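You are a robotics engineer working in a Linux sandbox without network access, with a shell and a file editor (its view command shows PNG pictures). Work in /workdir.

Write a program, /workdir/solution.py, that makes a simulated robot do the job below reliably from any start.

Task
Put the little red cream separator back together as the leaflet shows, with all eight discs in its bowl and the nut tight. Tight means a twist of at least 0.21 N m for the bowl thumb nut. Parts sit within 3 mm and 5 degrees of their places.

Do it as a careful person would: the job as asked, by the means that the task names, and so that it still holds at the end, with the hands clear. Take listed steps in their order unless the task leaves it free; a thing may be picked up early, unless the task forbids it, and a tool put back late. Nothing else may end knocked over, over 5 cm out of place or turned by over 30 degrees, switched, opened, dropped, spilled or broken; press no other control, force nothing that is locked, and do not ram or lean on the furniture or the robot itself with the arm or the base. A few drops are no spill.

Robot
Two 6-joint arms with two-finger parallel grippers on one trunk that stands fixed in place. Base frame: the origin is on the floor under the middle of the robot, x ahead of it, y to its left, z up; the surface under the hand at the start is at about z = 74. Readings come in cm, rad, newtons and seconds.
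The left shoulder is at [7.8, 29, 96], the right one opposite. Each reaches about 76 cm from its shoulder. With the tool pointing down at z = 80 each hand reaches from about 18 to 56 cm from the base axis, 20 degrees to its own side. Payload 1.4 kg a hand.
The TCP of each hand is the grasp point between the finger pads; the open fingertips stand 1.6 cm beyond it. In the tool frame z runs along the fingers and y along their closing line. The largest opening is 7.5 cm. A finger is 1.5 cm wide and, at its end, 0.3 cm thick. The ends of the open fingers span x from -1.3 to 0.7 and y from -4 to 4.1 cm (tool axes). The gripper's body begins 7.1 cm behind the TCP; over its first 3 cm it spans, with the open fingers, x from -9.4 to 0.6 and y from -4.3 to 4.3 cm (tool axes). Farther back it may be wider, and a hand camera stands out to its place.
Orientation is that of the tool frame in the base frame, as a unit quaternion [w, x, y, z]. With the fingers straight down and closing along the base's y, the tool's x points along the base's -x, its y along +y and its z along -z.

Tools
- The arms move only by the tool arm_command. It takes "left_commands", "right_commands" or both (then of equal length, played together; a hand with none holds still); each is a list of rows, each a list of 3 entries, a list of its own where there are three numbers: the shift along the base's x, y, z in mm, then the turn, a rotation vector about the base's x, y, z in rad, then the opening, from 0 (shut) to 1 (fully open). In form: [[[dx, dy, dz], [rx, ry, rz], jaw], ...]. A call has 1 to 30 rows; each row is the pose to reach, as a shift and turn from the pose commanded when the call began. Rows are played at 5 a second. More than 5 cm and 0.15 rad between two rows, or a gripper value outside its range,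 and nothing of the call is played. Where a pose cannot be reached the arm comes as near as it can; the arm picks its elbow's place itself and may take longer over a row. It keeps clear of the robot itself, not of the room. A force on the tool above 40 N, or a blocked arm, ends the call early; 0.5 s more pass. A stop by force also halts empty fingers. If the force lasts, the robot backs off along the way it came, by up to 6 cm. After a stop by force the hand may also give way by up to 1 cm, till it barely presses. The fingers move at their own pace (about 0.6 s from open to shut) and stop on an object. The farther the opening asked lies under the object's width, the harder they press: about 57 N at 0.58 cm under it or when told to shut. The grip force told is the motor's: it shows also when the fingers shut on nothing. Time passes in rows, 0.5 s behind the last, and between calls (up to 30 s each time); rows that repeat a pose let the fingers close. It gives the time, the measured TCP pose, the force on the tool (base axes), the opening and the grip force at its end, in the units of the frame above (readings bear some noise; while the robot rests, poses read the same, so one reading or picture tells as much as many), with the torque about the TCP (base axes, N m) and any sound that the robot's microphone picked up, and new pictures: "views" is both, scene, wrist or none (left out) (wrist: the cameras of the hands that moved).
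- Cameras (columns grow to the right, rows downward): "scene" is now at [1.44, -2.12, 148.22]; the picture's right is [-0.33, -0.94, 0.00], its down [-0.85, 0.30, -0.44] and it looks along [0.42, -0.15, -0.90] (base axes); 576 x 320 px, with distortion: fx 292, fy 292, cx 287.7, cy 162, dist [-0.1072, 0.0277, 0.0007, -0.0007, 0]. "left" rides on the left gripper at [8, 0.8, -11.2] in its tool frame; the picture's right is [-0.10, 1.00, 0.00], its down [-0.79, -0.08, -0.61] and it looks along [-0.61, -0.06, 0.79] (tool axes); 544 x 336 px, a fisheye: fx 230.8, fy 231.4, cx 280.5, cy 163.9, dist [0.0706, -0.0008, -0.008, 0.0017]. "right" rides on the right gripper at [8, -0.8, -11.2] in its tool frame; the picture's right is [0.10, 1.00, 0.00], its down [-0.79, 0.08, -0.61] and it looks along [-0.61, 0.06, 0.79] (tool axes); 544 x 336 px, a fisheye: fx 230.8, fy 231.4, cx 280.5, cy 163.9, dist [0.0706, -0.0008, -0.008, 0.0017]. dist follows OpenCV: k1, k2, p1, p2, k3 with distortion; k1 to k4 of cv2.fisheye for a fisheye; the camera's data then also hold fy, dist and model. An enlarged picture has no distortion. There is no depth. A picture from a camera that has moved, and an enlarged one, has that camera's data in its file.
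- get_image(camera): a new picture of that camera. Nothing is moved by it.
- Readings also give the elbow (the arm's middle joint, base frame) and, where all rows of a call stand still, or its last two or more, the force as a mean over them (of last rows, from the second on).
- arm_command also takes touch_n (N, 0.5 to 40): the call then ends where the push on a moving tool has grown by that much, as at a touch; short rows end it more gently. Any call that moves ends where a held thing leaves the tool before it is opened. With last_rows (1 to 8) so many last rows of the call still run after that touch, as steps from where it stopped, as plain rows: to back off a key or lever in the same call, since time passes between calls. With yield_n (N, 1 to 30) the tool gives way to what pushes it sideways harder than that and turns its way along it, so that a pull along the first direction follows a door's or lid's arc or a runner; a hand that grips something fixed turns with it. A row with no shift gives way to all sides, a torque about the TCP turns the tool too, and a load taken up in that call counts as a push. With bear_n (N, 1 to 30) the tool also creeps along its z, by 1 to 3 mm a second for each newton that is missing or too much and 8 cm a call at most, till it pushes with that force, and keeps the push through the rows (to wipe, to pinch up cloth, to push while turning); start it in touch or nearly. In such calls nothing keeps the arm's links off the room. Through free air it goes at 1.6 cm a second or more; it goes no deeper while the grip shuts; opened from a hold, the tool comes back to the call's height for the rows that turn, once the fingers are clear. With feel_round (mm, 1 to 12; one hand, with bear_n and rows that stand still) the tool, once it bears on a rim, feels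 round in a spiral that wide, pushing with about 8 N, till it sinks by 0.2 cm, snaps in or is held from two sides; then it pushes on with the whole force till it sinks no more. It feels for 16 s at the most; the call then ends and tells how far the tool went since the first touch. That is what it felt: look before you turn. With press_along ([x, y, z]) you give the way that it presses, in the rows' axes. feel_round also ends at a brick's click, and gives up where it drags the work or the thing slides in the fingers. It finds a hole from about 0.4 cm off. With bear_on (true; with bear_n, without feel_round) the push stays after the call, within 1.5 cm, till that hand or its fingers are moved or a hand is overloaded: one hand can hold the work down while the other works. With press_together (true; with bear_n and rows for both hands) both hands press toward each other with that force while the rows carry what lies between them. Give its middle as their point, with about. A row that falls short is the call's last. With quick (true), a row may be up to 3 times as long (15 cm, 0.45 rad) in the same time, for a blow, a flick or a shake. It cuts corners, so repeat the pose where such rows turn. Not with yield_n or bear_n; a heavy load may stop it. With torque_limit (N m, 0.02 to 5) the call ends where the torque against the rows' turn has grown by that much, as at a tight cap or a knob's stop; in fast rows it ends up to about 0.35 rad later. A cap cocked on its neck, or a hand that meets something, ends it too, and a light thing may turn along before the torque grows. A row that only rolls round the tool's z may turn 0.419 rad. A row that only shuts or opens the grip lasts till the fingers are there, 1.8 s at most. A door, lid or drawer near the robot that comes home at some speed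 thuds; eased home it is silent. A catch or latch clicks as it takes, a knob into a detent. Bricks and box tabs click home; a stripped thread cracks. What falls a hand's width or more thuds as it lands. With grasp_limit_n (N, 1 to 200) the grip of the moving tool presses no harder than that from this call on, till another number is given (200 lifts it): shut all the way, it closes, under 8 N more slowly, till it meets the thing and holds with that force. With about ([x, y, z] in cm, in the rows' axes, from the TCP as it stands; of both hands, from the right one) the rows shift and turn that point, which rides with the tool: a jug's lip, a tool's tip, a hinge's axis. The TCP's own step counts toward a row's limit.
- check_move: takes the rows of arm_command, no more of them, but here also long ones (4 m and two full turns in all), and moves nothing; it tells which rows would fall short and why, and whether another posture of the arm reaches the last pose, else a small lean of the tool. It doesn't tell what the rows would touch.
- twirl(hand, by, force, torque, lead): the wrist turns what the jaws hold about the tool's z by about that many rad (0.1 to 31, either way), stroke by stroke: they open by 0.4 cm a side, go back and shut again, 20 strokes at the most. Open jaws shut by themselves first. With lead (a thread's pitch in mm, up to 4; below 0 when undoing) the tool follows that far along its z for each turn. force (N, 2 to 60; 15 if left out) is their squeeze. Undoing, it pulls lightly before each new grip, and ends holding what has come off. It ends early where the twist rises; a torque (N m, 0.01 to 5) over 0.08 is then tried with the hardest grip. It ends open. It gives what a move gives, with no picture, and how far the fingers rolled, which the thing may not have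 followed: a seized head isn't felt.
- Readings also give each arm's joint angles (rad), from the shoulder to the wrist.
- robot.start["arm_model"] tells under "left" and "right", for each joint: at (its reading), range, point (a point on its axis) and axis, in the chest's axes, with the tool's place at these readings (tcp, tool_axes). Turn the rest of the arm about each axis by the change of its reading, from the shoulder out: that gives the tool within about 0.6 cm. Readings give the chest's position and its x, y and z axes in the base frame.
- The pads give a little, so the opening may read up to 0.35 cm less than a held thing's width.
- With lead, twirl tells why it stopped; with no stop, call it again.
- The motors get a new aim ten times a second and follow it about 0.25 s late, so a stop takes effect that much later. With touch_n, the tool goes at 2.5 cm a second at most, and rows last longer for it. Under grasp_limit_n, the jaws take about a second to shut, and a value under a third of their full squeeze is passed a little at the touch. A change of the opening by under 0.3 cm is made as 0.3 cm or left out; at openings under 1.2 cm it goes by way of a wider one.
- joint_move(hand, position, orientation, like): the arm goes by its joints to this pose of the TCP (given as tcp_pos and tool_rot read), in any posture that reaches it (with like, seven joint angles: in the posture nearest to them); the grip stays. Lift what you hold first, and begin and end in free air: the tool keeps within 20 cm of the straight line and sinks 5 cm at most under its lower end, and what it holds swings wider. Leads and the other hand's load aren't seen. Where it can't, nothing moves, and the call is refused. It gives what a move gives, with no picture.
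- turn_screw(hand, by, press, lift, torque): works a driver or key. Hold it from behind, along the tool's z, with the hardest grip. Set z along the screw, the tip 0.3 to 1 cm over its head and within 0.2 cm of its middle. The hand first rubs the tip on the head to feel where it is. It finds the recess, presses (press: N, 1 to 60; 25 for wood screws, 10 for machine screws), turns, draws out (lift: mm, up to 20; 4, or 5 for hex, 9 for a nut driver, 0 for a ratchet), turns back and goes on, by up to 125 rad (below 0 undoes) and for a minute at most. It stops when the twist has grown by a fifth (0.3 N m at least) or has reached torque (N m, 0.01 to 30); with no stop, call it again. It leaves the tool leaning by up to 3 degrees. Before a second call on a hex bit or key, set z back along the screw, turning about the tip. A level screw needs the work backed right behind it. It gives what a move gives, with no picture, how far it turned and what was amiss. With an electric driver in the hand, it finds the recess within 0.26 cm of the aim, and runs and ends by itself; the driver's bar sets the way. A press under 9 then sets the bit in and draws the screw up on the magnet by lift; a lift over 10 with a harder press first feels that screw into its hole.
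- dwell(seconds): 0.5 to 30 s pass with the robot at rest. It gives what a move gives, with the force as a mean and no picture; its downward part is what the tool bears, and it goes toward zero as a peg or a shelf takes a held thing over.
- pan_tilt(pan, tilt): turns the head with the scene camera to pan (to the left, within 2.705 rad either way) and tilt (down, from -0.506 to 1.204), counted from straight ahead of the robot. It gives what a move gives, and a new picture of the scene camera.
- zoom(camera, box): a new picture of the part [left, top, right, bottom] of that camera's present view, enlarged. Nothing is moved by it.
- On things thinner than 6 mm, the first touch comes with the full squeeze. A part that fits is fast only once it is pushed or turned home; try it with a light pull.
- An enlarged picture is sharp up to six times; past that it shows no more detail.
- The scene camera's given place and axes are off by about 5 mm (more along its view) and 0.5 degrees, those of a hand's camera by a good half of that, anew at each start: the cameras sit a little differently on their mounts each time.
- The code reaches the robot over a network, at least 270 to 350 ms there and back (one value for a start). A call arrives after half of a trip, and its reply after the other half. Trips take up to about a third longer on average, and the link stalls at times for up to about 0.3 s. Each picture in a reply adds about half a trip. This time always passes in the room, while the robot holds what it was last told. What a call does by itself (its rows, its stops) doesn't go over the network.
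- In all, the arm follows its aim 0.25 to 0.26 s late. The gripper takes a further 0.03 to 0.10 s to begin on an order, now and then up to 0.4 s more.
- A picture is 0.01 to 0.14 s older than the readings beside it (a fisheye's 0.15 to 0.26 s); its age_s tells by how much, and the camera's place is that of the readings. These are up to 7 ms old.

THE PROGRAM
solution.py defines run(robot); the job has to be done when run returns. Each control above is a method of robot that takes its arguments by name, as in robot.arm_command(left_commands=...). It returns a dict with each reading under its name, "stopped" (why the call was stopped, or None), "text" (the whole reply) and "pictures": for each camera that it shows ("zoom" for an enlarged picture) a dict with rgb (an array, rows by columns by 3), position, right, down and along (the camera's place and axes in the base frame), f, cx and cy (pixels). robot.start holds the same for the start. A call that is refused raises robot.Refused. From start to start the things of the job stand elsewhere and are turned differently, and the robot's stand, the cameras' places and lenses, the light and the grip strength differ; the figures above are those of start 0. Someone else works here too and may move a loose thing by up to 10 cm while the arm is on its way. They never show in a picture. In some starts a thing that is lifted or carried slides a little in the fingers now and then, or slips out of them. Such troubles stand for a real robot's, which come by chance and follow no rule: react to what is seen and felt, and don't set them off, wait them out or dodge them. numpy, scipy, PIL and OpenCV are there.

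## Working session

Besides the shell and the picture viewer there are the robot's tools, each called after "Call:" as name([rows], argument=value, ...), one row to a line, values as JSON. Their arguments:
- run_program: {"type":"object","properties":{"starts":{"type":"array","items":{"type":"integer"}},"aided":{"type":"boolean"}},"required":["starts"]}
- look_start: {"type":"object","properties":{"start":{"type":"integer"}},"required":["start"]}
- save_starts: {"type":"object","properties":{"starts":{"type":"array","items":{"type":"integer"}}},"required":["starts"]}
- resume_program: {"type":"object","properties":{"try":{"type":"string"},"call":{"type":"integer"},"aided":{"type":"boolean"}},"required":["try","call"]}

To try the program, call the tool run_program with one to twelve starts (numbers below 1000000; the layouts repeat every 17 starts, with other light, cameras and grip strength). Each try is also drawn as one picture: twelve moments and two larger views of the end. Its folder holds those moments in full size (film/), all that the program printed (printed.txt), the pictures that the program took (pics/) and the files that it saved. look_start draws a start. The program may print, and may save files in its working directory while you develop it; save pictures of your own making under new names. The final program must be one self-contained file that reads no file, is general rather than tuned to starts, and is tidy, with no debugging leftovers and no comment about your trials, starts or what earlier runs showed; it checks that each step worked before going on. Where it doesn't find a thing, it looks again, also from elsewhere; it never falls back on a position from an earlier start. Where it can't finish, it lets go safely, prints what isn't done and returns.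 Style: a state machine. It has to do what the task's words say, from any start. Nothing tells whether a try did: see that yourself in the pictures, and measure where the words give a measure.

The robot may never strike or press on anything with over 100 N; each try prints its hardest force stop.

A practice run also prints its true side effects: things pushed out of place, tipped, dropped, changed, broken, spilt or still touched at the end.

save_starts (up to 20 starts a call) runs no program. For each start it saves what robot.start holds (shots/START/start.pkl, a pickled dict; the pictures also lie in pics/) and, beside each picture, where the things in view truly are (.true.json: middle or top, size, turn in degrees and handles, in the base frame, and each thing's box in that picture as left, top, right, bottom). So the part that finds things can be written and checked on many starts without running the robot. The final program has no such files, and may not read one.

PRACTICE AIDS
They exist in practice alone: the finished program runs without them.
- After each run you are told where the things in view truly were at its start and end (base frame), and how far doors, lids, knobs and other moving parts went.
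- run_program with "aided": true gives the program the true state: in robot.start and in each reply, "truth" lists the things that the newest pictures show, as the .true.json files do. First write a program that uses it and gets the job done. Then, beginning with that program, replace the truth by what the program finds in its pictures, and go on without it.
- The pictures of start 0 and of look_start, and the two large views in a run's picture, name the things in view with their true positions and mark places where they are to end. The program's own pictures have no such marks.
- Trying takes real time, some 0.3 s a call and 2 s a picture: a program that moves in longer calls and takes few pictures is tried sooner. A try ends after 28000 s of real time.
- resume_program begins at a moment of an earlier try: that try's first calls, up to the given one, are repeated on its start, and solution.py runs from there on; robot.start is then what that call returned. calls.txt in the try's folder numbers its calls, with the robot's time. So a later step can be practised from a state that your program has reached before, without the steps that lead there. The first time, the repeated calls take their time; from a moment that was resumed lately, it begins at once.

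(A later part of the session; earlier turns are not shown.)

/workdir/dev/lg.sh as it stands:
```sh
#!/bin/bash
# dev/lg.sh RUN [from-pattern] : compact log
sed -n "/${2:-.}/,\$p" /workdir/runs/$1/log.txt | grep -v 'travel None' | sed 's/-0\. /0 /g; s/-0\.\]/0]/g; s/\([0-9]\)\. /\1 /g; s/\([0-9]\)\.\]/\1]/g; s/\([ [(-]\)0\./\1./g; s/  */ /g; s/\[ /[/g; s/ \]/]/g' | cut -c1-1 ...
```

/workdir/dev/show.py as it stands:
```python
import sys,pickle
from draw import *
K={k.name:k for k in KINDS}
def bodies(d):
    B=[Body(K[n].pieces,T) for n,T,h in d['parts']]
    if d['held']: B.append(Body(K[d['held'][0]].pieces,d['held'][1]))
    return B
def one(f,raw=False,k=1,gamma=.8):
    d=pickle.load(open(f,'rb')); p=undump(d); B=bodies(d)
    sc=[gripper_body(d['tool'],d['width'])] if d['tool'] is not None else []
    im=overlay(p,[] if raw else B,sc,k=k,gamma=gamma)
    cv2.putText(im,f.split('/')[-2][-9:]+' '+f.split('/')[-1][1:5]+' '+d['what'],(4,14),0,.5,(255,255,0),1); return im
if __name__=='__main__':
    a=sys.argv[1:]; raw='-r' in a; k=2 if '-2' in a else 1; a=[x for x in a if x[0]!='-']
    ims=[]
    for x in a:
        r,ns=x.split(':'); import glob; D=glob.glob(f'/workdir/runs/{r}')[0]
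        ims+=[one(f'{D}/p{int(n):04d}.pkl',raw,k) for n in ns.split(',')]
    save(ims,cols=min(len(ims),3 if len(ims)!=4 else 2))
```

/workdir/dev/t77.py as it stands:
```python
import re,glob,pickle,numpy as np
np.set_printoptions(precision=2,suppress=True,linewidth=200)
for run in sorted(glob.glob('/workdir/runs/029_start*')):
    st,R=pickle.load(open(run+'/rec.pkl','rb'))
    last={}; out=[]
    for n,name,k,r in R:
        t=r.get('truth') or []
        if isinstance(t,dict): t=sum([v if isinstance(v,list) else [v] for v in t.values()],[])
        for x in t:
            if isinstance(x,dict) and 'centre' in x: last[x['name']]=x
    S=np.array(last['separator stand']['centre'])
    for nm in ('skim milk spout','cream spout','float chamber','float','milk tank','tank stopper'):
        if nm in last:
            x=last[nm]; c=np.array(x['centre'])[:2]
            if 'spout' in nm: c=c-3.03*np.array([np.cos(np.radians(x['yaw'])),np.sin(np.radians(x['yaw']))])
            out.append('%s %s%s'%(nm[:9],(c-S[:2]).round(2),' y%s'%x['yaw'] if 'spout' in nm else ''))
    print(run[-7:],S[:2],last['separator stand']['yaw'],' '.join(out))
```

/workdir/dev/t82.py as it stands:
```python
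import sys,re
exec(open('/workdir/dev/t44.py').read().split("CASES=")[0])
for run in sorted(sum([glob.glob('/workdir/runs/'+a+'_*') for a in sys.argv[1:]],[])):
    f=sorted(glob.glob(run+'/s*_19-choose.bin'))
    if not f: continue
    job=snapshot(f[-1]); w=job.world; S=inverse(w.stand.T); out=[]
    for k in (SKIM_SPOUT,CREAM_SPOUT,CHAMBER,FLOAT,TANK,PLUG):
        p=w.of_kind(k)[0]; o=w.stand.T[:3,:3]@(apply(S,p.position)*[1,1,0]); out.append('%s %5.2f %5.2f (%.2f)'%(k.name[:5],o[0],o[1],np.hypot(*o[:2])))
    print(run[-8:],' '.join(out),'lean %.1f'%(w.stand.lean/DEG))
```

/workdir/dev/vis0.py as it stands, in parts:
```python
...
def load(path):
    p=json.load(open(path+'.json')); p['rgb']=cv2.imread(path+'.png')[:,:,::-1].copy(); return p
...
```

```bash
cd /workdir; dev/lg.sh 038_start103 '== step 14' | grep -v 'room' | cut -c1-175 | head -90
```

```text
== step 14 cream spout right cost 1.4 tilt 25 at [49.64 -15.44 74.9] lean 0
 [33 85s] approach fit(.85/549 [.31 .23 .06] [0 .2 .2]) T[-.18 -3.36 0] t0 y-89.0
 [35 89s] descend [0 .09 .01] [.1 .1 .3] F[3 0 1] g0
 [35 89s] at grip [0 .09 .01] [.1 .1 .3]
 [36 91s] closed .60 F[1 0 0] g34
 [37 93s] lifted .60 F[0 0 -1] g34
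 [39 99s] tower fit(.71/329 [-.03 .04 .08] [0 .1 -.1])
 [39 99s] measure fit(.73/407 [-.02 -.04 -.06] [.5 -.8 2.4]) [-.19 -.02 -.02] [.5 -.8 2.4] T[-1.53 -3.09 -.13] t1 y-117.0
 [41 102s] tower fit(.72/262 [-.05 -.01 .01] [0 -.1 0])
 [41 102s] measure fit(.74/406 [.01 -.01 0] [0 .1 .1]) [-.01 -.01 0] [0 .1 .1] T[-1.53 -3.05 -.06] t0 y-119.0
 [44 113s] aim .24 .08 [.15 .05 .17] [.1 -.1 .2]
 [45 116s] descend -.50 [.04 -.01 -.03] [.3 -.5 -.2] F[5 3 3] g32
 [48 120s] tower fit(.76/207 [.02 -.02 .01] [-.1 0 -.1])
 [48 120s] verify .81 1 [-.02 .02 -.02] [0 0 -.1] T[-1.54 -3 -.02] t0 y-119.0 z[87.7, 91.9]
== step 15 float chamber right cost 1.8 tilt 30 at [34.35 -43.61 74.9] lean 0
 [50 127s] approach fit(.73/411 [.7 -.26 .09] [4.3 -3.7 .1]) T[-.88 .13 -.08] t6 y33.0
 [53 135s] descend [-.01 -.09 -.01] [0 .2 0] F[0 -1 1] g0
 [53 135s] at grip [-.01 -.09 -.01] [0 .2 0]
 [54 137s] closed .56 F[0 -1 -1] g34
 [55 139s] lifted .56 F[-3 0 -4] g34
 [57 145s] tower fit(.70/249 [-.27 -.03 .02] [-.2 0 .2])
 [57 145s] measure fit(.71/320 [-.12 -.14 -.19] [-.4 -.7 -.4]) [-.1 -.19 -.12] [-.4 -.7 -.4] T[-.01 -.33 -.14] t1 y110.0
 [59 147s] tower fit(.68/191 [-.06 .03 .02] [0 -.1 0])
 [59 147s] measure fit(.71/321 [0 0 0] [0 0 0]) [0 0 0] [0 0 0] T[-.07 -.37 -.05] t0 y110.0
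 [62 159s] aim .14 .51 [.18 .11 -.08] [0 -.1 0]
 [63 162s] descend -.50 [-.02 .11 .01] [.4 -.6 0] F[9 6 4] g33
 [66 167s] tower fit(.87/63 [.02 .03 .06] [0 -.4 0])
 [66 167s] verify .73 1 [-.04 .01 .01] [.1 -.2 0] T[-.08 -.4 -.14] t0 y111.0 z[91.2, 95.5]
== step 16 float right cost 1.1 tilt 35 at [60.07 -13.12 74.9] lean 0
 [69 176s] approach fit(.61/145 [.2 .09 .05] [-.3 .2 0])
 [71 179s] descend [-.07 .09 -.13] [-.2 .4 .1] F[-4 -1 1] g0
 [71 179s] at grip [-.07 .09 -.13] [-.2 .4 .1]
 [72 182s] closed 1.28 F[-2 0 1] g14
 [73 184s] lifted 1.28 F[-2 -1 -3] g14
 [77 191s] tower fit(.70/358 [-.13 -.11 .03] [0 0 0])
 [77 191s] measure fit(.55/115 [.18 .09 -.08] [.6 -.8 0]) [.21 .11 -.08] [.6 -.8 0]
 [79 194s] tower fit(.75/291 [-.04 -.03 .02] [.1 -.1 0])
 [79 194s] measure fit(.63/115 [.02 .02 -.02] [.2 0 0]) [.02 .02 -.02] [.2 0 0]
 [80 198s] aim .33 .18 [-.08 .11 .07] [.1 -.4 0]
 [81 200s] descend .30 [-.13 0 .13] [.2 -.2 0] F[4 2 1] g14
 [82 201s] descend -.50 [.21 .23 -.07] [.8 -1.1 0] F[1 2 2] g14
 [85 206s] tower fit(.78/397 [.06 -.04 0] [0 0 0])
 [85 206s] verify .71 1 [.07 .05 .07] [-.3 1.2 0]
== step 17 tank right cost .2 tilt 40 at [54.96 -44.67 76.06] lean 12
 [87 212s] approach fit(.86/316 [.84 -.92 -.78] [.2 -.1 0])
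 [91 222s] descend [-.04 .01 .1] [.3 -.1 0] F[1 0 2] g0
 [91 222s] at grip [-.04 .01 .1] [.3 -.1 0]
 [92 223s] closed .40 F[1 -1 1] g55
 [93 225s] lifted .40 F[-1 1 -3] g55 L[.75 -.22 1.33] [-.4 -2.2 .2]
 [95 231s] tower fit(.47/155 [-.1 .02 .05] [0 0 .1]) fit(.00/0 [0 0 0] [0 0 0])
 [95 231s] measure fit(.69/242 [-.27 -.15 -.27] [1.2 -1.8 1.1]) [-.15 -.03 -.22] [1.2 -1.8 1.1]
 [97 234s] tower fit(.64/226 [.08 -.04 .03] [0 .1 0]) fit(.38/35 [.01 -.01 -.01] [0 -.1 0])
 [97 234s] measure fit(.74/237 [.01 -.03 .01] [-.1 0 .2]) [-.01 -.05 0] [-.1 0 .2]
 [100 253s] aim .13 1.22 [.24 .05 -.26] [-.2 .3 0]
 [101 256s] descend -.50 [-.02 .06 .04] [.4 -.4 0] F[1 1 2] g56
 [104 262s] tower fit(.00/54 [0 0 0] [0 0 0]) fit(.00/0 [0 0 0] [0 0 0])
 [104 262s] verify [0 0 0] [0 0 0]
 [108 267s] tower fit(.00/0 [0 0 0] [0 0 0]) fit(.00/0 [0 0 0] [0 0 0])
 [108 267s] verify .73 1 [.1 .06 .45] [-.1 .2 0]
 [108 267s] setback does not sit right
== step 17 tank right cost .5 tilt 45 at [49.69 -.31 95.39] lean 0
 [110 271s] approach fit(.79/272 [.32 .12 1.14] [1.2 -2.3 0])
 [113 280s] descend [-.01 -.07 .12] [-.1 -.1 -.1] F[2 1 0] g0
 [113 280s] at grip [-.01 -.07 .12] [-.1 -.1 -.1]
 [114 282s] closed .32 F[2 1 3] g55
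 [115 285s] lifted .32 F[-4 -2 -4] g55 L[.58 .25 .84] [1.3 -1.7 -.1]
 [117 287s] tower fit(.33/211 [-.17 -.06 .02] [0 .1 .1]) fit(.01/30 [0 0 0] [0 0 0])
 [117 287s] measure fit(.75/263 [-.18 -.16 -1.43] [2.3 -2.7 .4]) [-.6 -.16 -1.29] [.1 2.9 .4]
 [119 292s] tower fit(.67/231 [-.2 -.08 -.01] [-.1 .1 .1]) fit(.55/35 [.04 -.02 -.01] [.1 .1 0])
 [119 292s] measure fit(.75/262 [0 0 0] [0 0 0]) [0 0 0] [0 0 0]
 [121 296s] tower fit(.62/147 [.02 -.01 .08] [-.1 0 0]) fit(.00/0 [0 0 0] [0 0 0])
 [121 296s] measure fit(.75/261 [0 0 0] [0 0 0]) [0 0 0] [0 0 0]
 [123 303s] aim .14 .52 [.36 .19 .06] [.1 .1 0]
 [124 306s] descend -.50 [.08 .06 .19] [.3 -1 0] F[2 1 2] g55
 [127 310s] tower fit(.00/0 [0 0 0] [0 0 0]) fit(.00/0 [0 0 0] [0 0 0])
 [127 310s] verify .76 1 [-.17 -.09 .14] [.1 -.3 0]
== step 18 plug right cost 2.4 tilt 55 at [60.45 -22.68 74.9] lean 0
 [129 315s] approach fit(.86/96 [.28 -.01 .14] [0 0 0])
 [131 319s] descend [.08 -.01 0] [.2 .1 0] F[0 -1 1] g0
 [131 319s] at grip [.08 -.01 0] [.2 .1 0]
 [132 322s] closed 2.08 F[0 0 0] g27
 [133 324s] lifted 2.08 F[0 0 -1] g27
 [136 332s] tower fit(.83/108 [-.18 -.11 .07] [-.2 .3 0])
 [136 332s] measure fit(.88/119 [.12 .06 -.14] [.7 -.4 0]) [.18 .17 -.14] [.7 -.4 0]
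 [138 337s] tower fit(.78/250 [.01 .06 .04] [0 0 0])
 [138 337s] measure fit(.90/118 [.09 .05 -.02] [-.2 .4 0]) [.02 .01 -.02] [-.2 .4 0]
 [141 346s] aim .28 .88 [.14 .02 -.14] [.1 -.1 0]
 [142 349s] descend 1.20 [.16 .14 1.41] [.3 -.3 0] F[2 1 2] g27
 [143 350s] descend -.50 [.23 .13 -.08] [.5 -.8 0] F[2 1 2] g27
 [146 357s] tower fit(.81/96 [-.13 -.09 -.02] [-.3 .3 0])
```

```bash
cd /workdir/dev; sed -i 's#runs/029_start#runs/038_start#' t77.py; python3 t77.py; python3 t82.py 038; for r in 105 115; do ./lg.sh 038_start$r | grep '==\|TEST\|setback\|verify\|descend -' | cut -c1-150; done
```

```text
tart103 [49.7 -0.8] -89.0 skim milk [0.01 0.13] y122.0 cream spo [-0.01  0.11] y-124.0 float cha [-0.1  0.2]
tart105 [ 40.  -17.5] -89.0 skim milk [-0.09  0.03] y122.0 cream spo [-0.13  0.05] y-119.0 float cha [-0.1  0. ]
tart109 [ 46. -20.] -90.0 skim milk [-0.09 -0.02] y120.0 cream spo [-0.09 -0.18] y-120.0 float cha [-0.1 -0.2]
tart115 [45.4 -5.1] -90.0 skim milk [ 0.02 -0.02] y120.0 cream spo [-0.04 -0.1 ] y-121.0 float cha [0.  0.1]
start103 skim  -0.01  0.04 (0.04) cream -0.05  0.04 (0.07) float -0.13  0.03 (0.13) float -0.03  0.09 (0.09) tank -0.37 -0.08 (0.38) plug -0.44 -0.08 (0.45) lean 0.2
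start105 skim  -0.07 -0.00 (0.07) cream -0.11  0.03 (0.12) float -0.08 -0.03 (0.09) float -0.02 -0.18 (0.18) tank -0.20  0.03 (0.20) plug -0.20  0.10 (0.23) lean 0.2
start109 skim  -0.02 -0.06 (0.06) cream -0.09 -0.02 (0.09) float -0.11 -0.07 (0.13) float -0.02 -0.22 (0.22) tank -0.30 -0.08 (0.31) plug -0.31 -0.06 (0.32) lean 0.2
start115 skim  -0.00  0.04 (0.04) cream -0.10 -0.01 (0.10) float -0.04  0.11 (0.12) float -0.07 -0.00 (0.07) tank -0.31  0.05 (0.31) plug -0.29  0.03 (0.29) lean 0.3
== step 13 skim milk spout right cost 2.8 tilt 5 at [28.27 -33.31 74.9] lean 0
TEST turned by 4 degrees
 [33 96s] descend -.50 [.05 .02 .04] [.1 -.3 .3] F[2 0 4] g51
 [36 100s] verify .81 1 [-.05 .04 .02] [.3 -.1 3.7] T[-2.44 3.22 -.02] t0 y125.0 z[83.2, 88.4]
 [38 103s] verify .82 1 [-.04 .04 .02] [.4 -.1 3.7] T[-2.45 3.23 -.01] t0 y125.0 z[83.2, 88.4]
 [38 103s] setback does not sit right
== step 13 skim milk spout right cost .0 tilt 10 at [40.66 -18.2 83.21] lean 1
 [49 126s] descend -.50 [.06 .03 .03] [.1 -.4 .1] F[3 0 4] g39
 [52 130s] verify .78 1 [-.06 .01 -.04] [-.1 .5 .5] T[-2.35 3.33 .04] t0 y122.0 z[83.2, 88.4]
== step 14 cream spout right cost .4 tilt 10 at [40.26 -33.29 74.9] lean 0
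 [66 161s] descend -.50 [.01 0 -.03] [0 -.2 .1] F[0 0 3] g51
 [69 165s] verify .78 1 [-.08 .02 -.02] [.1 -.2 0] T[-2.19 -1.89 .03] t0 y-119.0 z[87.7, 91.9]
== step 15 float chamber right cost .0 tilt 10 at [27.88 -57.51 74.9] lean 0
 [83 198s] descend -.50 [.01 .04 -.03] [.2 -.2 0] F[1 1 4] g43
 [86 202s] verify .64 1 [.01 -.05 -.03] [.1 -.2 0] T[-.71 .75 0] t0 y-33.0 z[91.2, 95.5]
== step 16 float right cost .0 tilt 20 at [50.73 -31.26 74.9] lean 0
 [99 232s] descend -.50 [.09 .01 -.04] [.2 -.7 0] F[1 1 6] g12
 [102 236s] verify .52 1 [.08 -.13 0] [.9 -.5 0]
== step 17 tank right cost .0 tilt 35 at [45.17 -59.91 74.91] lean 0
 [116 270s] descend -.50 [.08 .1 .05] [.4 -.6 0] F[3 4 4] g51
 [119 274s] verify .71 1 [-.09 .1 .06] [-.1 -.2 0]
== step 18 plug right cost .1 tilt 40 at [50.88 -40.73 74.9] lean 0
 [136 318s] descend -.50 [.17 .06 -.22] [.1 -.4 0] F[2 1 2] g29
 [139 323s] verify .57 1 [-.01 .07 -.21] [.8 -.5 0]
== step 13 skim milk spout right cost 2.5 tilt 5 at [33.15 -20.02 74.89] lean 0
 [15 34s] setback is not where it was
== step 13 skim milk spout right cost 2.3 tilt 10 at [34.47 -14.33 74.9] lean 0
 [33 80s] descend -.50 [.11 .04 .11] [0 0 .1] F[-2 0 0] g33
 [36 84s] verify .77 1 [.01 .06 .05] [.2 0 .3] T[-1.84 2.69 -.05] t0 y120.0 z[83.2, 88.4]
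== step 14 cream spout right cost .3 tilt 15 at [45.12 -20.14 74.9] lean 0
TEST turned by 4 degrees
 [53 125s] descend -.50 [.05 .09 -.05] [.4 -.4 .1] F[2 3 4] g33
 [56 129s] verify .75 1 [-.01 0 -.03] [-.3 -.1 3.5] T[-1.75 -2.71 -.02] t0 y-117.0 z[87.7, 91.9]
 [58 132s] verify .75 1 [0 0 -.05] [-.2 -.1 3.5] T[-1.75 -2.71 -.02] t0 y-117.0 z[87.7, 91.9]
 [58 132s] setback does not sit right
== step 14 cream spout right cost .0 tilt 15 at [45.84 -5.09 87.72] lean 0
 [69 153s] descend -.50 [.04 .02 .01] [.3 -.5 0] F[4 2 2] g32
 [72 157s] verify .77 1 [-.09 -.03 -.03] [-.1 -.2 .1] T[-1.96 -2.67 -.04] t0 y-121.0 z[87.7, 91.9]
== step 15 float chamber right cost .3 tilt 20 at [31.83 -45.07 74.9] lean 0
 [83 182s] descend -.50 [.1 .22 -.03] [.3 -.4 0] F[3 3 4] g49
 [86 187s] verify .66 1 [.08 .11 -.02] [.1 -.2 0] T[-.33 -.06 -.1] t0 y-121.0 z[91.2, 95.5]
== step 16 float right cost .1 tilt 20 at [55.62 -18.22 74.9] lean 0
 [102 224s] descend -.50 [.03 .09 -.04] [.5 -.6 0] F[3 1 4] g12
 [105 229s] verify .64 1 [-.02 -.11 .01] [.3 .5 0]
== step 17 tank right cost .0 tilt 35 at [48.79 -44.62 74.92] lean 0
 [119 263s] descend -.50 [-.07 -.07 .05] [.5 -.6 0] F[-3 -1 -1] g54
 [122 268s] verify .71 1 [-.19 -.03 .11] [-.1 -.3 0]
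== step 18 plug right cost .4 tilt 45 at [55.61 -27.76 74.9] lean 0
 [136 304s] descend -.50 [.11 .06 -.17] [.5 -.9 0] F[2 0 2] g26
 [139 310s] verify .45 1 [.03 -.02 .09] [.2 -.4 0]
```

```bash
cd /workdir/dev; python3 - <<'EOF'
import pickle,numpy as np
st,R=pickle.load(open('../runs/038_start103/rec.pkl','rb'))
last=None
for n,name,k,r in R:
    t=r.get('truth') or []
    if isinstance(t,dict): t=sum([v if isinstance(v,list) else [v] for v in t.values()],[])
    s=' '.join('%s %s t%s y%s;'%(x['name'][:9],x['centre'],x.get('tilt'),x.get('yaw')) for x in t if isinstance(x,dict) and 'centre' in x and x['centre'][2]>88)
    if n>=95 and n<=128: print(n,name,np.round(r.get('right_tcp_pos',[]),2),r.get('right_force'),r.get('right_width'),s)
EOF
python3 show.py 038_start103:104,108,110,117
```

```text
95 zoom [] None None cream spo [48.1, -3.3, 89.8] t0 y-119.0; float cha [49.7, -0.6, 93.3] t0 y111.0;
96 arm_command [ 52.41  -8.13 103.95] [-2.2, -0.4, -3.2] 0.4 cream spo [48.1, -3.3, 89.8] t0 y-119.0; float cha [49.7, -0.6, 93.3] t0 y111.0;
97 zoom [] None None cream spo [48.1, -3.3, 89.8] t0 y-119.0; float cha [49.7, -0.6, 93.3] t0 y111.0;
98 arm_command [ 52.41  -7.95 103.4 ] [0.0, -0.6, -1.7] 0.4 cream spo [48.1, -3.3, 89.8] t0 y-119.0; float cha [49.7, -0.6, 93.3] t0 y111.0;
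99 arm_command [ 52.43  -7.94 102.71] [1.9, 0.3, -0.2] 0.4 cream spo [48.1, -3.3, 89.8] t0 y-119.0; float cha [49.7, -0.6, 93.3] t0 y111.0;
100 arm_command [ 52.31  -8.03 103.29] [7.4, 3.3, 2.8] 0.4 cream spo [48.1, -3.3, 89.8] t0 y-119.0; float cha [49.7, -0.6, 93.3] t0 y111.0;
101 arm_command [ 52.38  -8.03 101.51] [1.4, 1.0, 2.2] 0.4 cream spo [48.1, -3.3, 89.8] t0 y-119.0; float cha [49.7, -0.6, 93.3] t0 y111.0;
102 arm_command [ 52.59  -7.91 101.48] [0.7, 0.7, 1.6] 2.4 cream spo [48.1, -3.3, 89.8] t0 y-119.0; float cha [49.7, -0.6, 93.3] t0 y111.0;
103 arm_command [ 52.71  -7.87 105.3 ] [2.4, 2.1, 1.6] 2.4 cream spo [48.1, -3.3, 89.8] t0 y-119.0; float cha [49.7, -0.6, 93.3] t0 y111.0;
104 zoom [] None None cream spo [48.1, -3.3, 89.8] t0 y-119.0; float cha [49.7, -0.6, 93.3] t0 y111.0;
105 arm_command [ 51.72  -8.17 107.93] [5.3, 1.0, 2.9] 2.4 cream spo [48.1, -3.3, 89.8] t0 y-119.0; float cha [49.7, -0.6, 93.3] t0 y111.0;
106 zoom [] None None cream spo [48.1, -3.3, 89.8] t0 y-119.0; float cha [49.7, -0.6, 93.3] t0 y111.0;
107 dwell [ 51.68  -8.32 107.51] [-4.0, -1.8, -3.8] 2.4 cream spo [48.1, -3.3, 89.8] t0 y-119.0; float cha [49.7, -0.6, 93.3] t0 y111.0;
108 zoom [] None None cream spo [48.1, -3.3, 89.8] t0 y-119.0; float cha [49.7, -0.6, 93.3] t0 y111.0;
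109 arm_command [ 52.46  -8.23 104.3 ] [-6.3, -2.7, -5.6] 2.4 cream spo [48.1, -3.3, 89.8] t0 y-119.0; float cha [49.7, -0.6, 93.3] t0 y111.0;
110 zoom [] None None cream spo [48.1, -3.3, 89.8] t0 y-119.0; float cha [49.7, -0.6, 93.3] t0 y111.0;
111 arm_command [ 53.15  -7.96 106.06] [2.8, 1.9, 2.0] 2.4 cream spo [48.1, -3.3, 89.8] t0 y-119.0; float cha [49.7, -0.6, 93.3] t0 y111.0;
112 arm_command [ 52.69  -8.01 105.25] [2.2, 1.1, 3.0] 2.4 cream spo [48.1, -3.3, 89.8] t0 y-119.0; float cha [49.7, -0.6, 93.3] t0 y111.0;
113 arm_command [ 52.76  -8.11 102.29] [2.2, 1.2, -0.1] 2.4 cream spo [48.1, -3.3, 89.8] t0 y-119.0; float cha [49.7, -0.6, 93.3] t0 y111.0;
114 arm_command [ 52.62  -8.23 102.26] [2.0, 1.2, 2.6] 0.32 cream spo [48.1, -3.1, 89.8] t0 y-124.0; float cha [49.9, -0.5, 93.3] t0 y106.0;
115 arm_command [ 52.23  -8.52 106.02] [-3.8, -2.4, -4.0] 0.32 cream spo [48.0, -3.2, 89.8] t0 y-124.0; float cha [49.6, -0.7, 93.3] t0 y105.0;
116 arm_command [ 52.34  -8.41 102.59] [2.6, 1.3, 0.2] 0.32 cream spo [48.0, -3.2, 89.8] t0 y-124.0; float cha [49.6, -0.7, 93.3] t0 y105.0;
117 zoom [] None None cream spo [48.0, -3.2, 89.8] t0 y-124.0; float cha [49.6, -0.7, 93.3] t0 y105.0;
118 arm_command [ 52.27  -8.49 104.72] [-2.8, -3.0, -3.0] 0.32 cream spo [48.0, -3.2, 89.8] t0 y-124.0; float cha [49.6, -0.8, 93.3] t0 y105.0;
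119 zoom [] None None cream spo [48.0, -3.2, 89.8] t0 y-124.0; float cha [49.6, -0.8, 93.3] t0 y105.0;
120 arm_command [ 51.87  -8.35 103.29] [8.1, 2.4, 2.3] 0.32 cream spo [48.0, -3.2, 89.8] t0 y-124.0; float cha [49.6, -0.8, 93.3] t0 y105.0;
121 zoom [] None None cream spo [48.0, -3.2, 89.8] t0 y-124.0; float cha [49.6, -0.8, 93.3] t0 y105.0;
122 arm_command [ 51.92  -8.2  103.7 ] [0.0, -0.9, -2.2] 0.32 cream spo [48.0, -3.2, 89.8] t0 y-124.0; float cha [49.6, -0.8, 93.3] t0 y105.0;
123 arm_command [ 51.73  -8.25 103.62] [3.6, 1.1, -0.7] 0.32 cream spo [48.0, -3.2, 89.8] t0 y-124.0; float cha [49.6, -0.8, 93.3] t0 y105.0;
124 arm_command [ 51.88  -8.16 102.27] [2.0, 1.1, 1.7] 0.32 cream spo [48.0, -3.2, 89.8] t0 y-124.0; float cha [49.6, -0.6, 93.3] t0 y105.0;
125 arm_command [ 52.09  -8.01 102.47] [2.4, 1.3, 0.8] 2.44 cream spo [48.0, -3.2, 89.8] t0 y-124.0; float cha [49.6, -0.6, 93.3] t0 y105.0;
126 arm_command [ 52.65  -7.76 108.28] [-1.9, -0.6, -1.1] 2.44 cream spo [48.0, -3.2, 89.8] t0 y-124.0; float cha [49.6, -0.6, 93.3] t0 y105.0;
127 zoom [] None None cream spo [48.0, -3.2, 89.8] t0 y-124.0; float cha [49.6, -0.6, 93.3] t0 y105.0;
128 arm_command [ 60.04 -23.06  86.69] [-0.4, 0.0, 0.3] 3.84 cream spo [48.0, -3.2, 89.8] t0 y-124.0; float cha [49.6, -0.6, 93.3] t0 y105.0;
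```

View /workdir/dev/out/a.png

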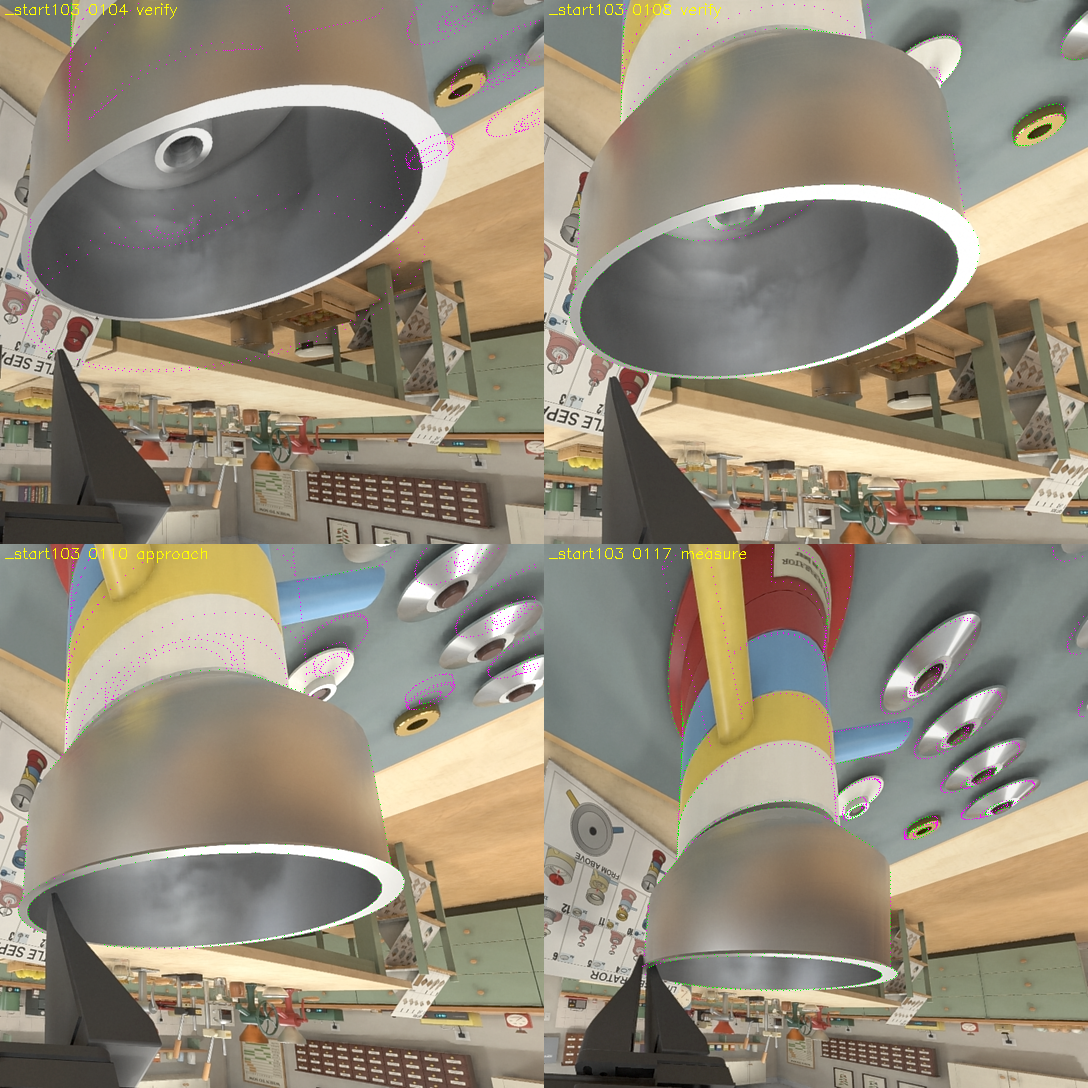

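```bash
cd /workdir/dev; cat src/e_world.py | sed -n '1,215p'; sed -n '/^def guesses/,/^def match/p' src/b_vision.py
```

```text
# ---------------------------------------------------------------- the things on the table

GOOD_FIT = 0.42     # share of an outline that has to lie on edges
CHANCE_FIT = 0.2    # and the share that does so by chance


class Part(Body):
    """A part with its estimated pose."""

    def __init__(self, kind, T):
        super().__init__(kind.pieces, T)
        self.kind = kind
        self.holder = None
        self.seated = False
        self.sure = not kind.tumbles        # whether it is known which way up it lies

    @property
    def good_fit(self):
        """The share of its outline that has to lie on edges."""
        if self.kind is BASE and self.lean > 45 * DEG:      # its tube mirrors the mat
            return 0.28
        return 0.36 if self.kind is FLOAT else GOOD_FIT     # the float's inner edges are red on red

    def doubt(self):
        self.sure = not self.kind.tumbles

    def correct(self, step):
        self.T = motion(step, self.position) @ self.T
        if self.holder:
            self.holder.T[:2, 3] = self.position[:2]

    def rates(self, pivot):
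        return {self: carried(pivot - self.position)}


class World:
    """Where the parts are, kept up to date from pictures."""

    def __init__(self, robot):
        self.belief = Belief()
        self.head = Head(robot, self.belief)
        self.arms = [Arm(robot, side, self.belief) for side in ("left", "right")]
        self.parts, self.fixtures = [], []
        self.leaflet = None
        self.doubts = []        # places where a part seemed to lie and could not be taken
        self.bracing = {}       # an arm that holds something still for the other, with its tool pose and opening

    def other_arm(self, arm):
        return self.arms[arm is self.arms[0]]

    def of_kind(self, kind):
        return [part for part in self.parts if part.kind is kind]

    @property
    def stand(self):
        return self.of_kind(STAND)[0]

    @property
    def tower(self):
        return [part for part in self.parts if part.seated]

    @property
    def rim(self):
        """The topmost of the tower's wide parts."""
        return [part for part in self.tower if part.kind.shape.radius > 5][-1]

    def on_tower(self, part):
        return bool(level_distance(part.position, self.stand.position) < 3)

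    def put_in_holder(self, part):
        part.holder = Body(part.kind.holder, pose((*part.position[:2], MAT)) @ spin(yaw_of(self.stand.T)))

    def take_out(self, part):
        """The part is no longer where the map has it; its holder stays."""
        self.parts.remove(part)
        if part.holder:
            self.fixtures.append(part.holder)
        part.holder = None

    def put_down(self, part):
        """The part has been let go at about its pose."""
        for holder in self.holders_at(part.position) * part.sure:
            self.fixtures.remove(holder)
            part.holder = holder
        self.parts.append(part)
        self.belief.loosen(part, self.resting_spread(part, True))

    def bodies(self, without=()):
        holders = [part.holder for part in self.parts if part.holder]
        return [body for body in self.parts + holders + self.fixtures if body not in without]

    def screens(self, picture, subjects):
        """What may hide the subjects in the picture."""
        def cone(body):
            way = body.middle - picture.eye
            return way, np.linalg.norm(body.points() - body.middle, axis=1).max() / np.linalg.norm(way)

        cones = [cone(subject) for subject in subjects]
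        screens = [body for body in self.bodies(subjects) for way, size in [cone(body)]
                   if any(angle_between(way, other) < size + other_size for other, other_size in cones)]
        hands = [arm for arm in self.arms if arm is picture.source or arm in self.bracing]
        return screens + [gripper_body(arm.tool, arm.width) for arm in hands]

    def seen_rates(self, picture, part, pivot):
        """How errors make the part seem displaced in the picture."""
        rates = {member: -block for member, block in picture.source.camera_rates(pivot).items()}
        return {**rates, **(part.rates(pivot) if part else {})}

    @staticmethod
    def fit_noise(picture, pivot):
        way = pivot - picture.eye
        distance = np.linalg.norm(way)
        return spread(np.array([0.001, 0.001, 0.003]) * distance, 0.3 * DEG, swing(UP, way))

    def take_in(self, picture, rates, prior, fit):
        self.belief.update(rates, prior, fit)
        picture.T = picture.source.camera

    def fit(self, picture, part, others=(), tries=2):
        """Fits a part to the picture.  Returns the rates and the prior that go with the fit, too."""
        pivot = part.middle
        rates = self.seen_rates(picture, part, pivot)
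        prior = self.belief.uncertainty(rates) + self.fit_noise(picture, pivot)
        return rates, prior, match(picture, [part], self.screens(picture, [part]) + list(others), pivot, prior, tries)

    def observe(self, picture, part, others=(), tries=2):
        """Fits a part to the picture and learns from it if the fit is good."""
        rates, prior, fit = self.fit(picture, part, others, tries)
        if fit.support > part.good_fit:
            self.take_in(picture, rates, prior, fit)
        return fit

    def in_view(self, picture, count):
        """The parts that show best in the picture."""
        parts = [part for part in self.parts if picture.shows(picture.project(part.middle), 15)
                 and (part.middle - picture.eye) @ picture.T[:3, 2] > 3]
        parts.sort(key=lambda part: np.linalg.norm(part.middle - picture.eye) / np.sqrt(part.kind.shape.radius))
        return parts[:count]

    def locate_camera(self, picture):
        """Finds a camera's pose from all the parts that it shows.  Returns whether that worked."""
        parts = self.in_view(picture, 9)
        if not parts:
            return False
        pivot = np.mean([part.middle for part in parts], 0)
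        rates = self.seen_rates(picture, None, pivot)
        noise = spread(0.3, 0.7 * DEG)
        prior = self.belief.uncertainty({**rates, **self.stand.rates(pivot)}) + noise
        fit = match(picture, parts, self.screens(picture, parts), pivot, prior, tries=6)
        if fit.support < 0.3:
            return False
        self.take_in(picture, {**rates, **self.stand.rates(pivot)}, prior, fit)
        return sum(self.observe(picture, part, tries=1).support > GOOD_FIT for part in parts[:6]) >= 2

    # ------------------------------------------------------------ finding parts

    @staticmethod
    def resting_spread(part, leaning):
        turns = part.kind.turns
        if leaning:
            return spread(0.5, [7 * DEG, 7 * DEG, turns], part.T[:3, :3])
        return spread([0.5, 0.5, 0.1 if part.kind is BASE else 0.03], [0.3 * DEG, 0.3 * DEG, turns])

    @staticmethod
    def turned_right(picture, kind, T):
        """The pose, turned so that a spout's tube or the stand's label lies where the picture has it."""
        if len(kind.pieces) == 1:
            return T
        angles = np.arange(-180, 180, 2) * DEG
        if kind is STAND:
            angles, colour = np.arange(120, 241) * DEG, "red"
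            points = Lathe.revolve((5.45, 4), np.linspace(-32, 32, 33) * DEG)
        else:
            colour = kind.colour
            points = np.array([(x, y, 2.5 - x / 9) for x in np.arange(6, 11.1, 0.5) for y in (-0.5, 0, 0.5)])
        poses = T @ spin(angles)
        places = apply_all(poses, points)
        shown = picture.coloured(picture.project(places), colour) != (kind is STAND)
        hidden = Body(solid(kind.shape), T).hides(places.reshape(-1, 3), picture.eye).reshape(shown.shape)
        scores = np.where(hidden, 0.4, shown).mean(1)
        return poses[np.convolve(np.pad(scores, 3, "wrap"), np.ones(7), "valid").argmax()]

    def may_lie(self, part, leaning):
        """Tells whether the place is free; once a holder has been emptied, no more holders are assumed."""
        kind = part.kind
        if kind.holder and self.fixtures and not leaning and not self.holders_at(part.position):
            return False
        if sum(level_distance(place, part.middle) < 2 for place in self.doubts) > 1:
            return False
        shares = (1.0, 0.3) if leaning else (0.75, 0.75)
        if any(level_distance(other.middle, part.middle) < np.dot(shares, (other.kind.shape.radius, kind.shape.radius))
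               for other in self.parts):
            return False
        if not leaning:
            return True
        gap = min(body.distance(part.points()).min() for body in self.fixtures + [self.leaflet])
        return gap > -0.7 and (gap < 0.7 or part.bottom < MAT + 1.0)

    def mistaken(self, picture, part):
        """Tells whether a known part of the same colour fills most of the part's place in the picture."""
        behind = picture.eye + 1.4 * (part.surface(picture.eye) - picture.eye)
        return any(other.hides(behind, picture.eye).mean() > 0.6
                   for other in self.parts if other.kind.colour == part.kind.colour)

    def holders_at(self, position):
        return [holder for holder in self.fixtures if level_distance(holder.position, position) < 1.5]

    def sightings(self, picture, kind, centre, reach, leaning):
        """Parts of a kind that the picture seems to show round the centre, each with its support."""
        level = centre * [1, 1, 0] + UP * MAT
        if leaning:
            heights = (0, 1.2) if kind.holder else (-0.4,)      # caught on a holder; partly off the mat
            guesses = [pose(level + UP * height) @ T for T in kind.attitudes() for height in heights]
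        else:
def guesses(picture, outline, pivot, covariance, count):
    """Twists within the covariance at which the outline falls on many edges, best first."""
    thin = max(1, len(outline[0]) // 300)
    points, tangents = outline[0][::thin], outline[1][::thin]
    rates = pixel_rates(picture, points, pivot)
    root = np.linalg.cholesky(covariance)
    values, vectors = np.linalg.eigh(np.einsum("nia,nib->ab", rates @ root, rates @ root) / len(points))
    blur = 2.0 if values[-1] < 20 ** 2 else 3.0
    ranges = [np.arange(-n, n + 1) * 1.4 * blur / sigma for sigma in np.sqrt(values[-4:] + 1e-9)
              for n in [min(int(2.7 * sigma / (1.4 * blur)), 30)]]
    grid = np.stack(np.meshgrid(*ranges), -1).reshape(-1, 4)
    grid = grid[np.argsort((grid ** 2).sum(1))[:30000]]
    grid = grid[(grid ** 2).sum(1) < 3.2 ** 2]
    twists = grid @ (root @ vectors[:, -4:]).T
    pixels, normals = picture.trace(points, tangents)
    scores = np.concatenate([picture.evidence(pixels + np.einsum("nij,kj->kni", rates, chunk), normals, blur).mean(1)
                             for chunk in np.array_split(twists, len(twists) // 2000 + 1)])
    scores = scores * (1 - 0.015 * (grid ** 2).sum(1))
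    chosen = []
    while len(chosen) < count and scores.max() > -np.inf:
        best = scores.argmax()
        chosen.append(twists[best])
        scores[(grid - grid[best]) ** 2 @ values[-4:] < (2.5 * blur) ** 2] = -np.inf
    return chosen


def match(picture, bodies, screens, pivot, covariance, tries=3):
```

```bash
cd /workdir/dev; cat mock.py | head -120
```

```text
# offline dry run: ideal arms, vision stubbed; catches crashes, row limits and tells the robot time
import os,sys
exec(open('/workdir/dev/lay.py').read())
class Refused(Exception): pass
class Mock:
    Refused=Refused
    def __init__(s,job):
        s.job=job; s.start=job.robot.start; s.clock=0; s.cmd={a.side:a.read.copy() for a in job.world.arms}; s.w={'left':7.5,'right':7.5}; s.pics=0; s.turn=0
    def reply(s,stopped=None):
        r=dict(clock=s.clock,stopped=stopped,text='',pictures={})
        for k,T in s.cmd.items():
            x,y,z,w=Rotation.from_matrix(T[:3,:3]).as_quat(); r.update({k+'_tcp_pos':T[:3,3].tolist(),k+'_tool_rot':[w,x,y,z],k+'_width':s.w[k],k+'_force':[0,0,0],k+'_wrist_torque':[0,0,0]})
        return r
    def arm_command(s,left_commands=None,right_commands=None,**o):
        stopped=None
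        for k,rows in(('left',left_commands),('right',right_commands)):
            if not rows: continue
            assert len(rows)<=30
            P=[s.cmd[k]]+[motion(np.r_[np.array(a)/10,b],s.cmd[k][:3,3])@s.cmd[k] for a,b,_ in rows]
            for a,b in zip(P,P[1:]):
                t=twist_to(a,b); assert np.linalg.norm(t[:3])<5 and np.linalg.norm(t[3:])<.15,t
            arm=[a for a in s.job.world.arms if a.side==k][0]; m=arm.kinematics.solve(np.array(P))[1].min()
            if m<-.01: LOG.append('   MARGIN %.2f'%m)
            if 'torque_limit' in o:
                s.turn+=sum(np.linalg.norm(twist_to(a,b)[3:]) for a,b in zip(P,P[1:]))
                if s.turn>45: stopped='torque'; P=P[:2]
            s.cmd[k]=P[-1]; j=rows[-1][2]*7.5; s.w[k]=j if j>0 else 5.7 if s.job.step.kind is NUT and s.job.turned is not None and abs(P[-1][2,2])<.3 else (s.job.grip if k==s.job.arm.side else GRIPS[s.job.step.kind]).width-.1; s.clock+=.2*len(rows)+.9
        return s.reply(stopped)
    def pic(s,camera):
        s.pics+=1; s.clock+=.5; a=[a for a in s.job.world.arms if a.side==camera][0]; T=s.cmd[camera]@a.told_mount
        return dict(rgb=np.zeros((544,544,3),np.uint8),position=T[:3,3],right=T[:3,0],down=T[:3,1],along=T[:3,2],f=400,cx=272,cy=272)
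    def zoom(s,camera,box): return {**s.reply(),'pictures':{'zoom':s.pic(camera)}}
    def get_image(s,camera): return {**s.reply(),'pictures':{camera:s.pic(camera)}}
    def dwell(s,seconds): s.clock+=seconds; return s.reply()
def identify(s,picture,part): part.sure=True; return True
World.identify=identify
def match(picture,bodies,screens,pivot,covariance,tries=3):
    t=np.zeros(6); b=bodies[0]
    if getattr(b,'kind',None) is NUT and JOB[0].turned: t[2]=JOB[0].seat(-min(JOB[0].turned/TURN*.11,.8))[2,3]-b.position[2]
    return Fit(t,np.eye(6)*100,.7,300)
JOB=[None]
_wo=way_out
def way_out(w,a,p):
    r=_wo(w,a,p)
    if r.any(): LOG.append("   MARGIN wayout %s %s"%(p.kind.name,r))
    return r
def dry(i):
    LOG.clear(); job=layout(i); del job.take_over; w=job.world; JOB[0]=job
    for a in w.arms: a.commanded=a.read.copy()
    for p in w.parts: w.belief.renew(p,spread(.1,.01))
    r=Counter(Mock(job)); job.robot=r
    for a in w.arms: a.robot=r
    state=job.choose; t=time.process_time(); end='ok'
    try:
        while state:
            if state.__name__=='approach': LOG.append(f"== {job.step.kind.name} {job.arm.side} cost {job.plan.cost:.1f}{'' if job.plan.to_seat else ' RELAY'} tilt {angle_between(job.plan.hold[:3,2],-UP)/DEG:.0f}")
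            state=state()
    except Exception: end=traceback.format_exc()[-900:]
    open(f'log{i}.txt','w').write('\n'.join(LOG))
    return f'{i} {end} clock {r.clock:.0f} calls {r.n} pics {r._r.pics} cpu {time.process_time()-t:.0f} '+' '.join(l.strip() for l in LOG if 'RELAY' in l or 'MARGIN' in l or 'stroke' in l or 'brace ' in l or 'setback' in l or 'ROUTE' in l)
if __name__=='__main__':
    os.makedirs('/tmp/mock',exist_ok=True); os.chdir('/tmp/mock')
    import multiprocessing as mp
    for r in mp.Pool(2).map(dry,[int(a) for a in sys.argv[1:]] or range(17)): print(r)
```

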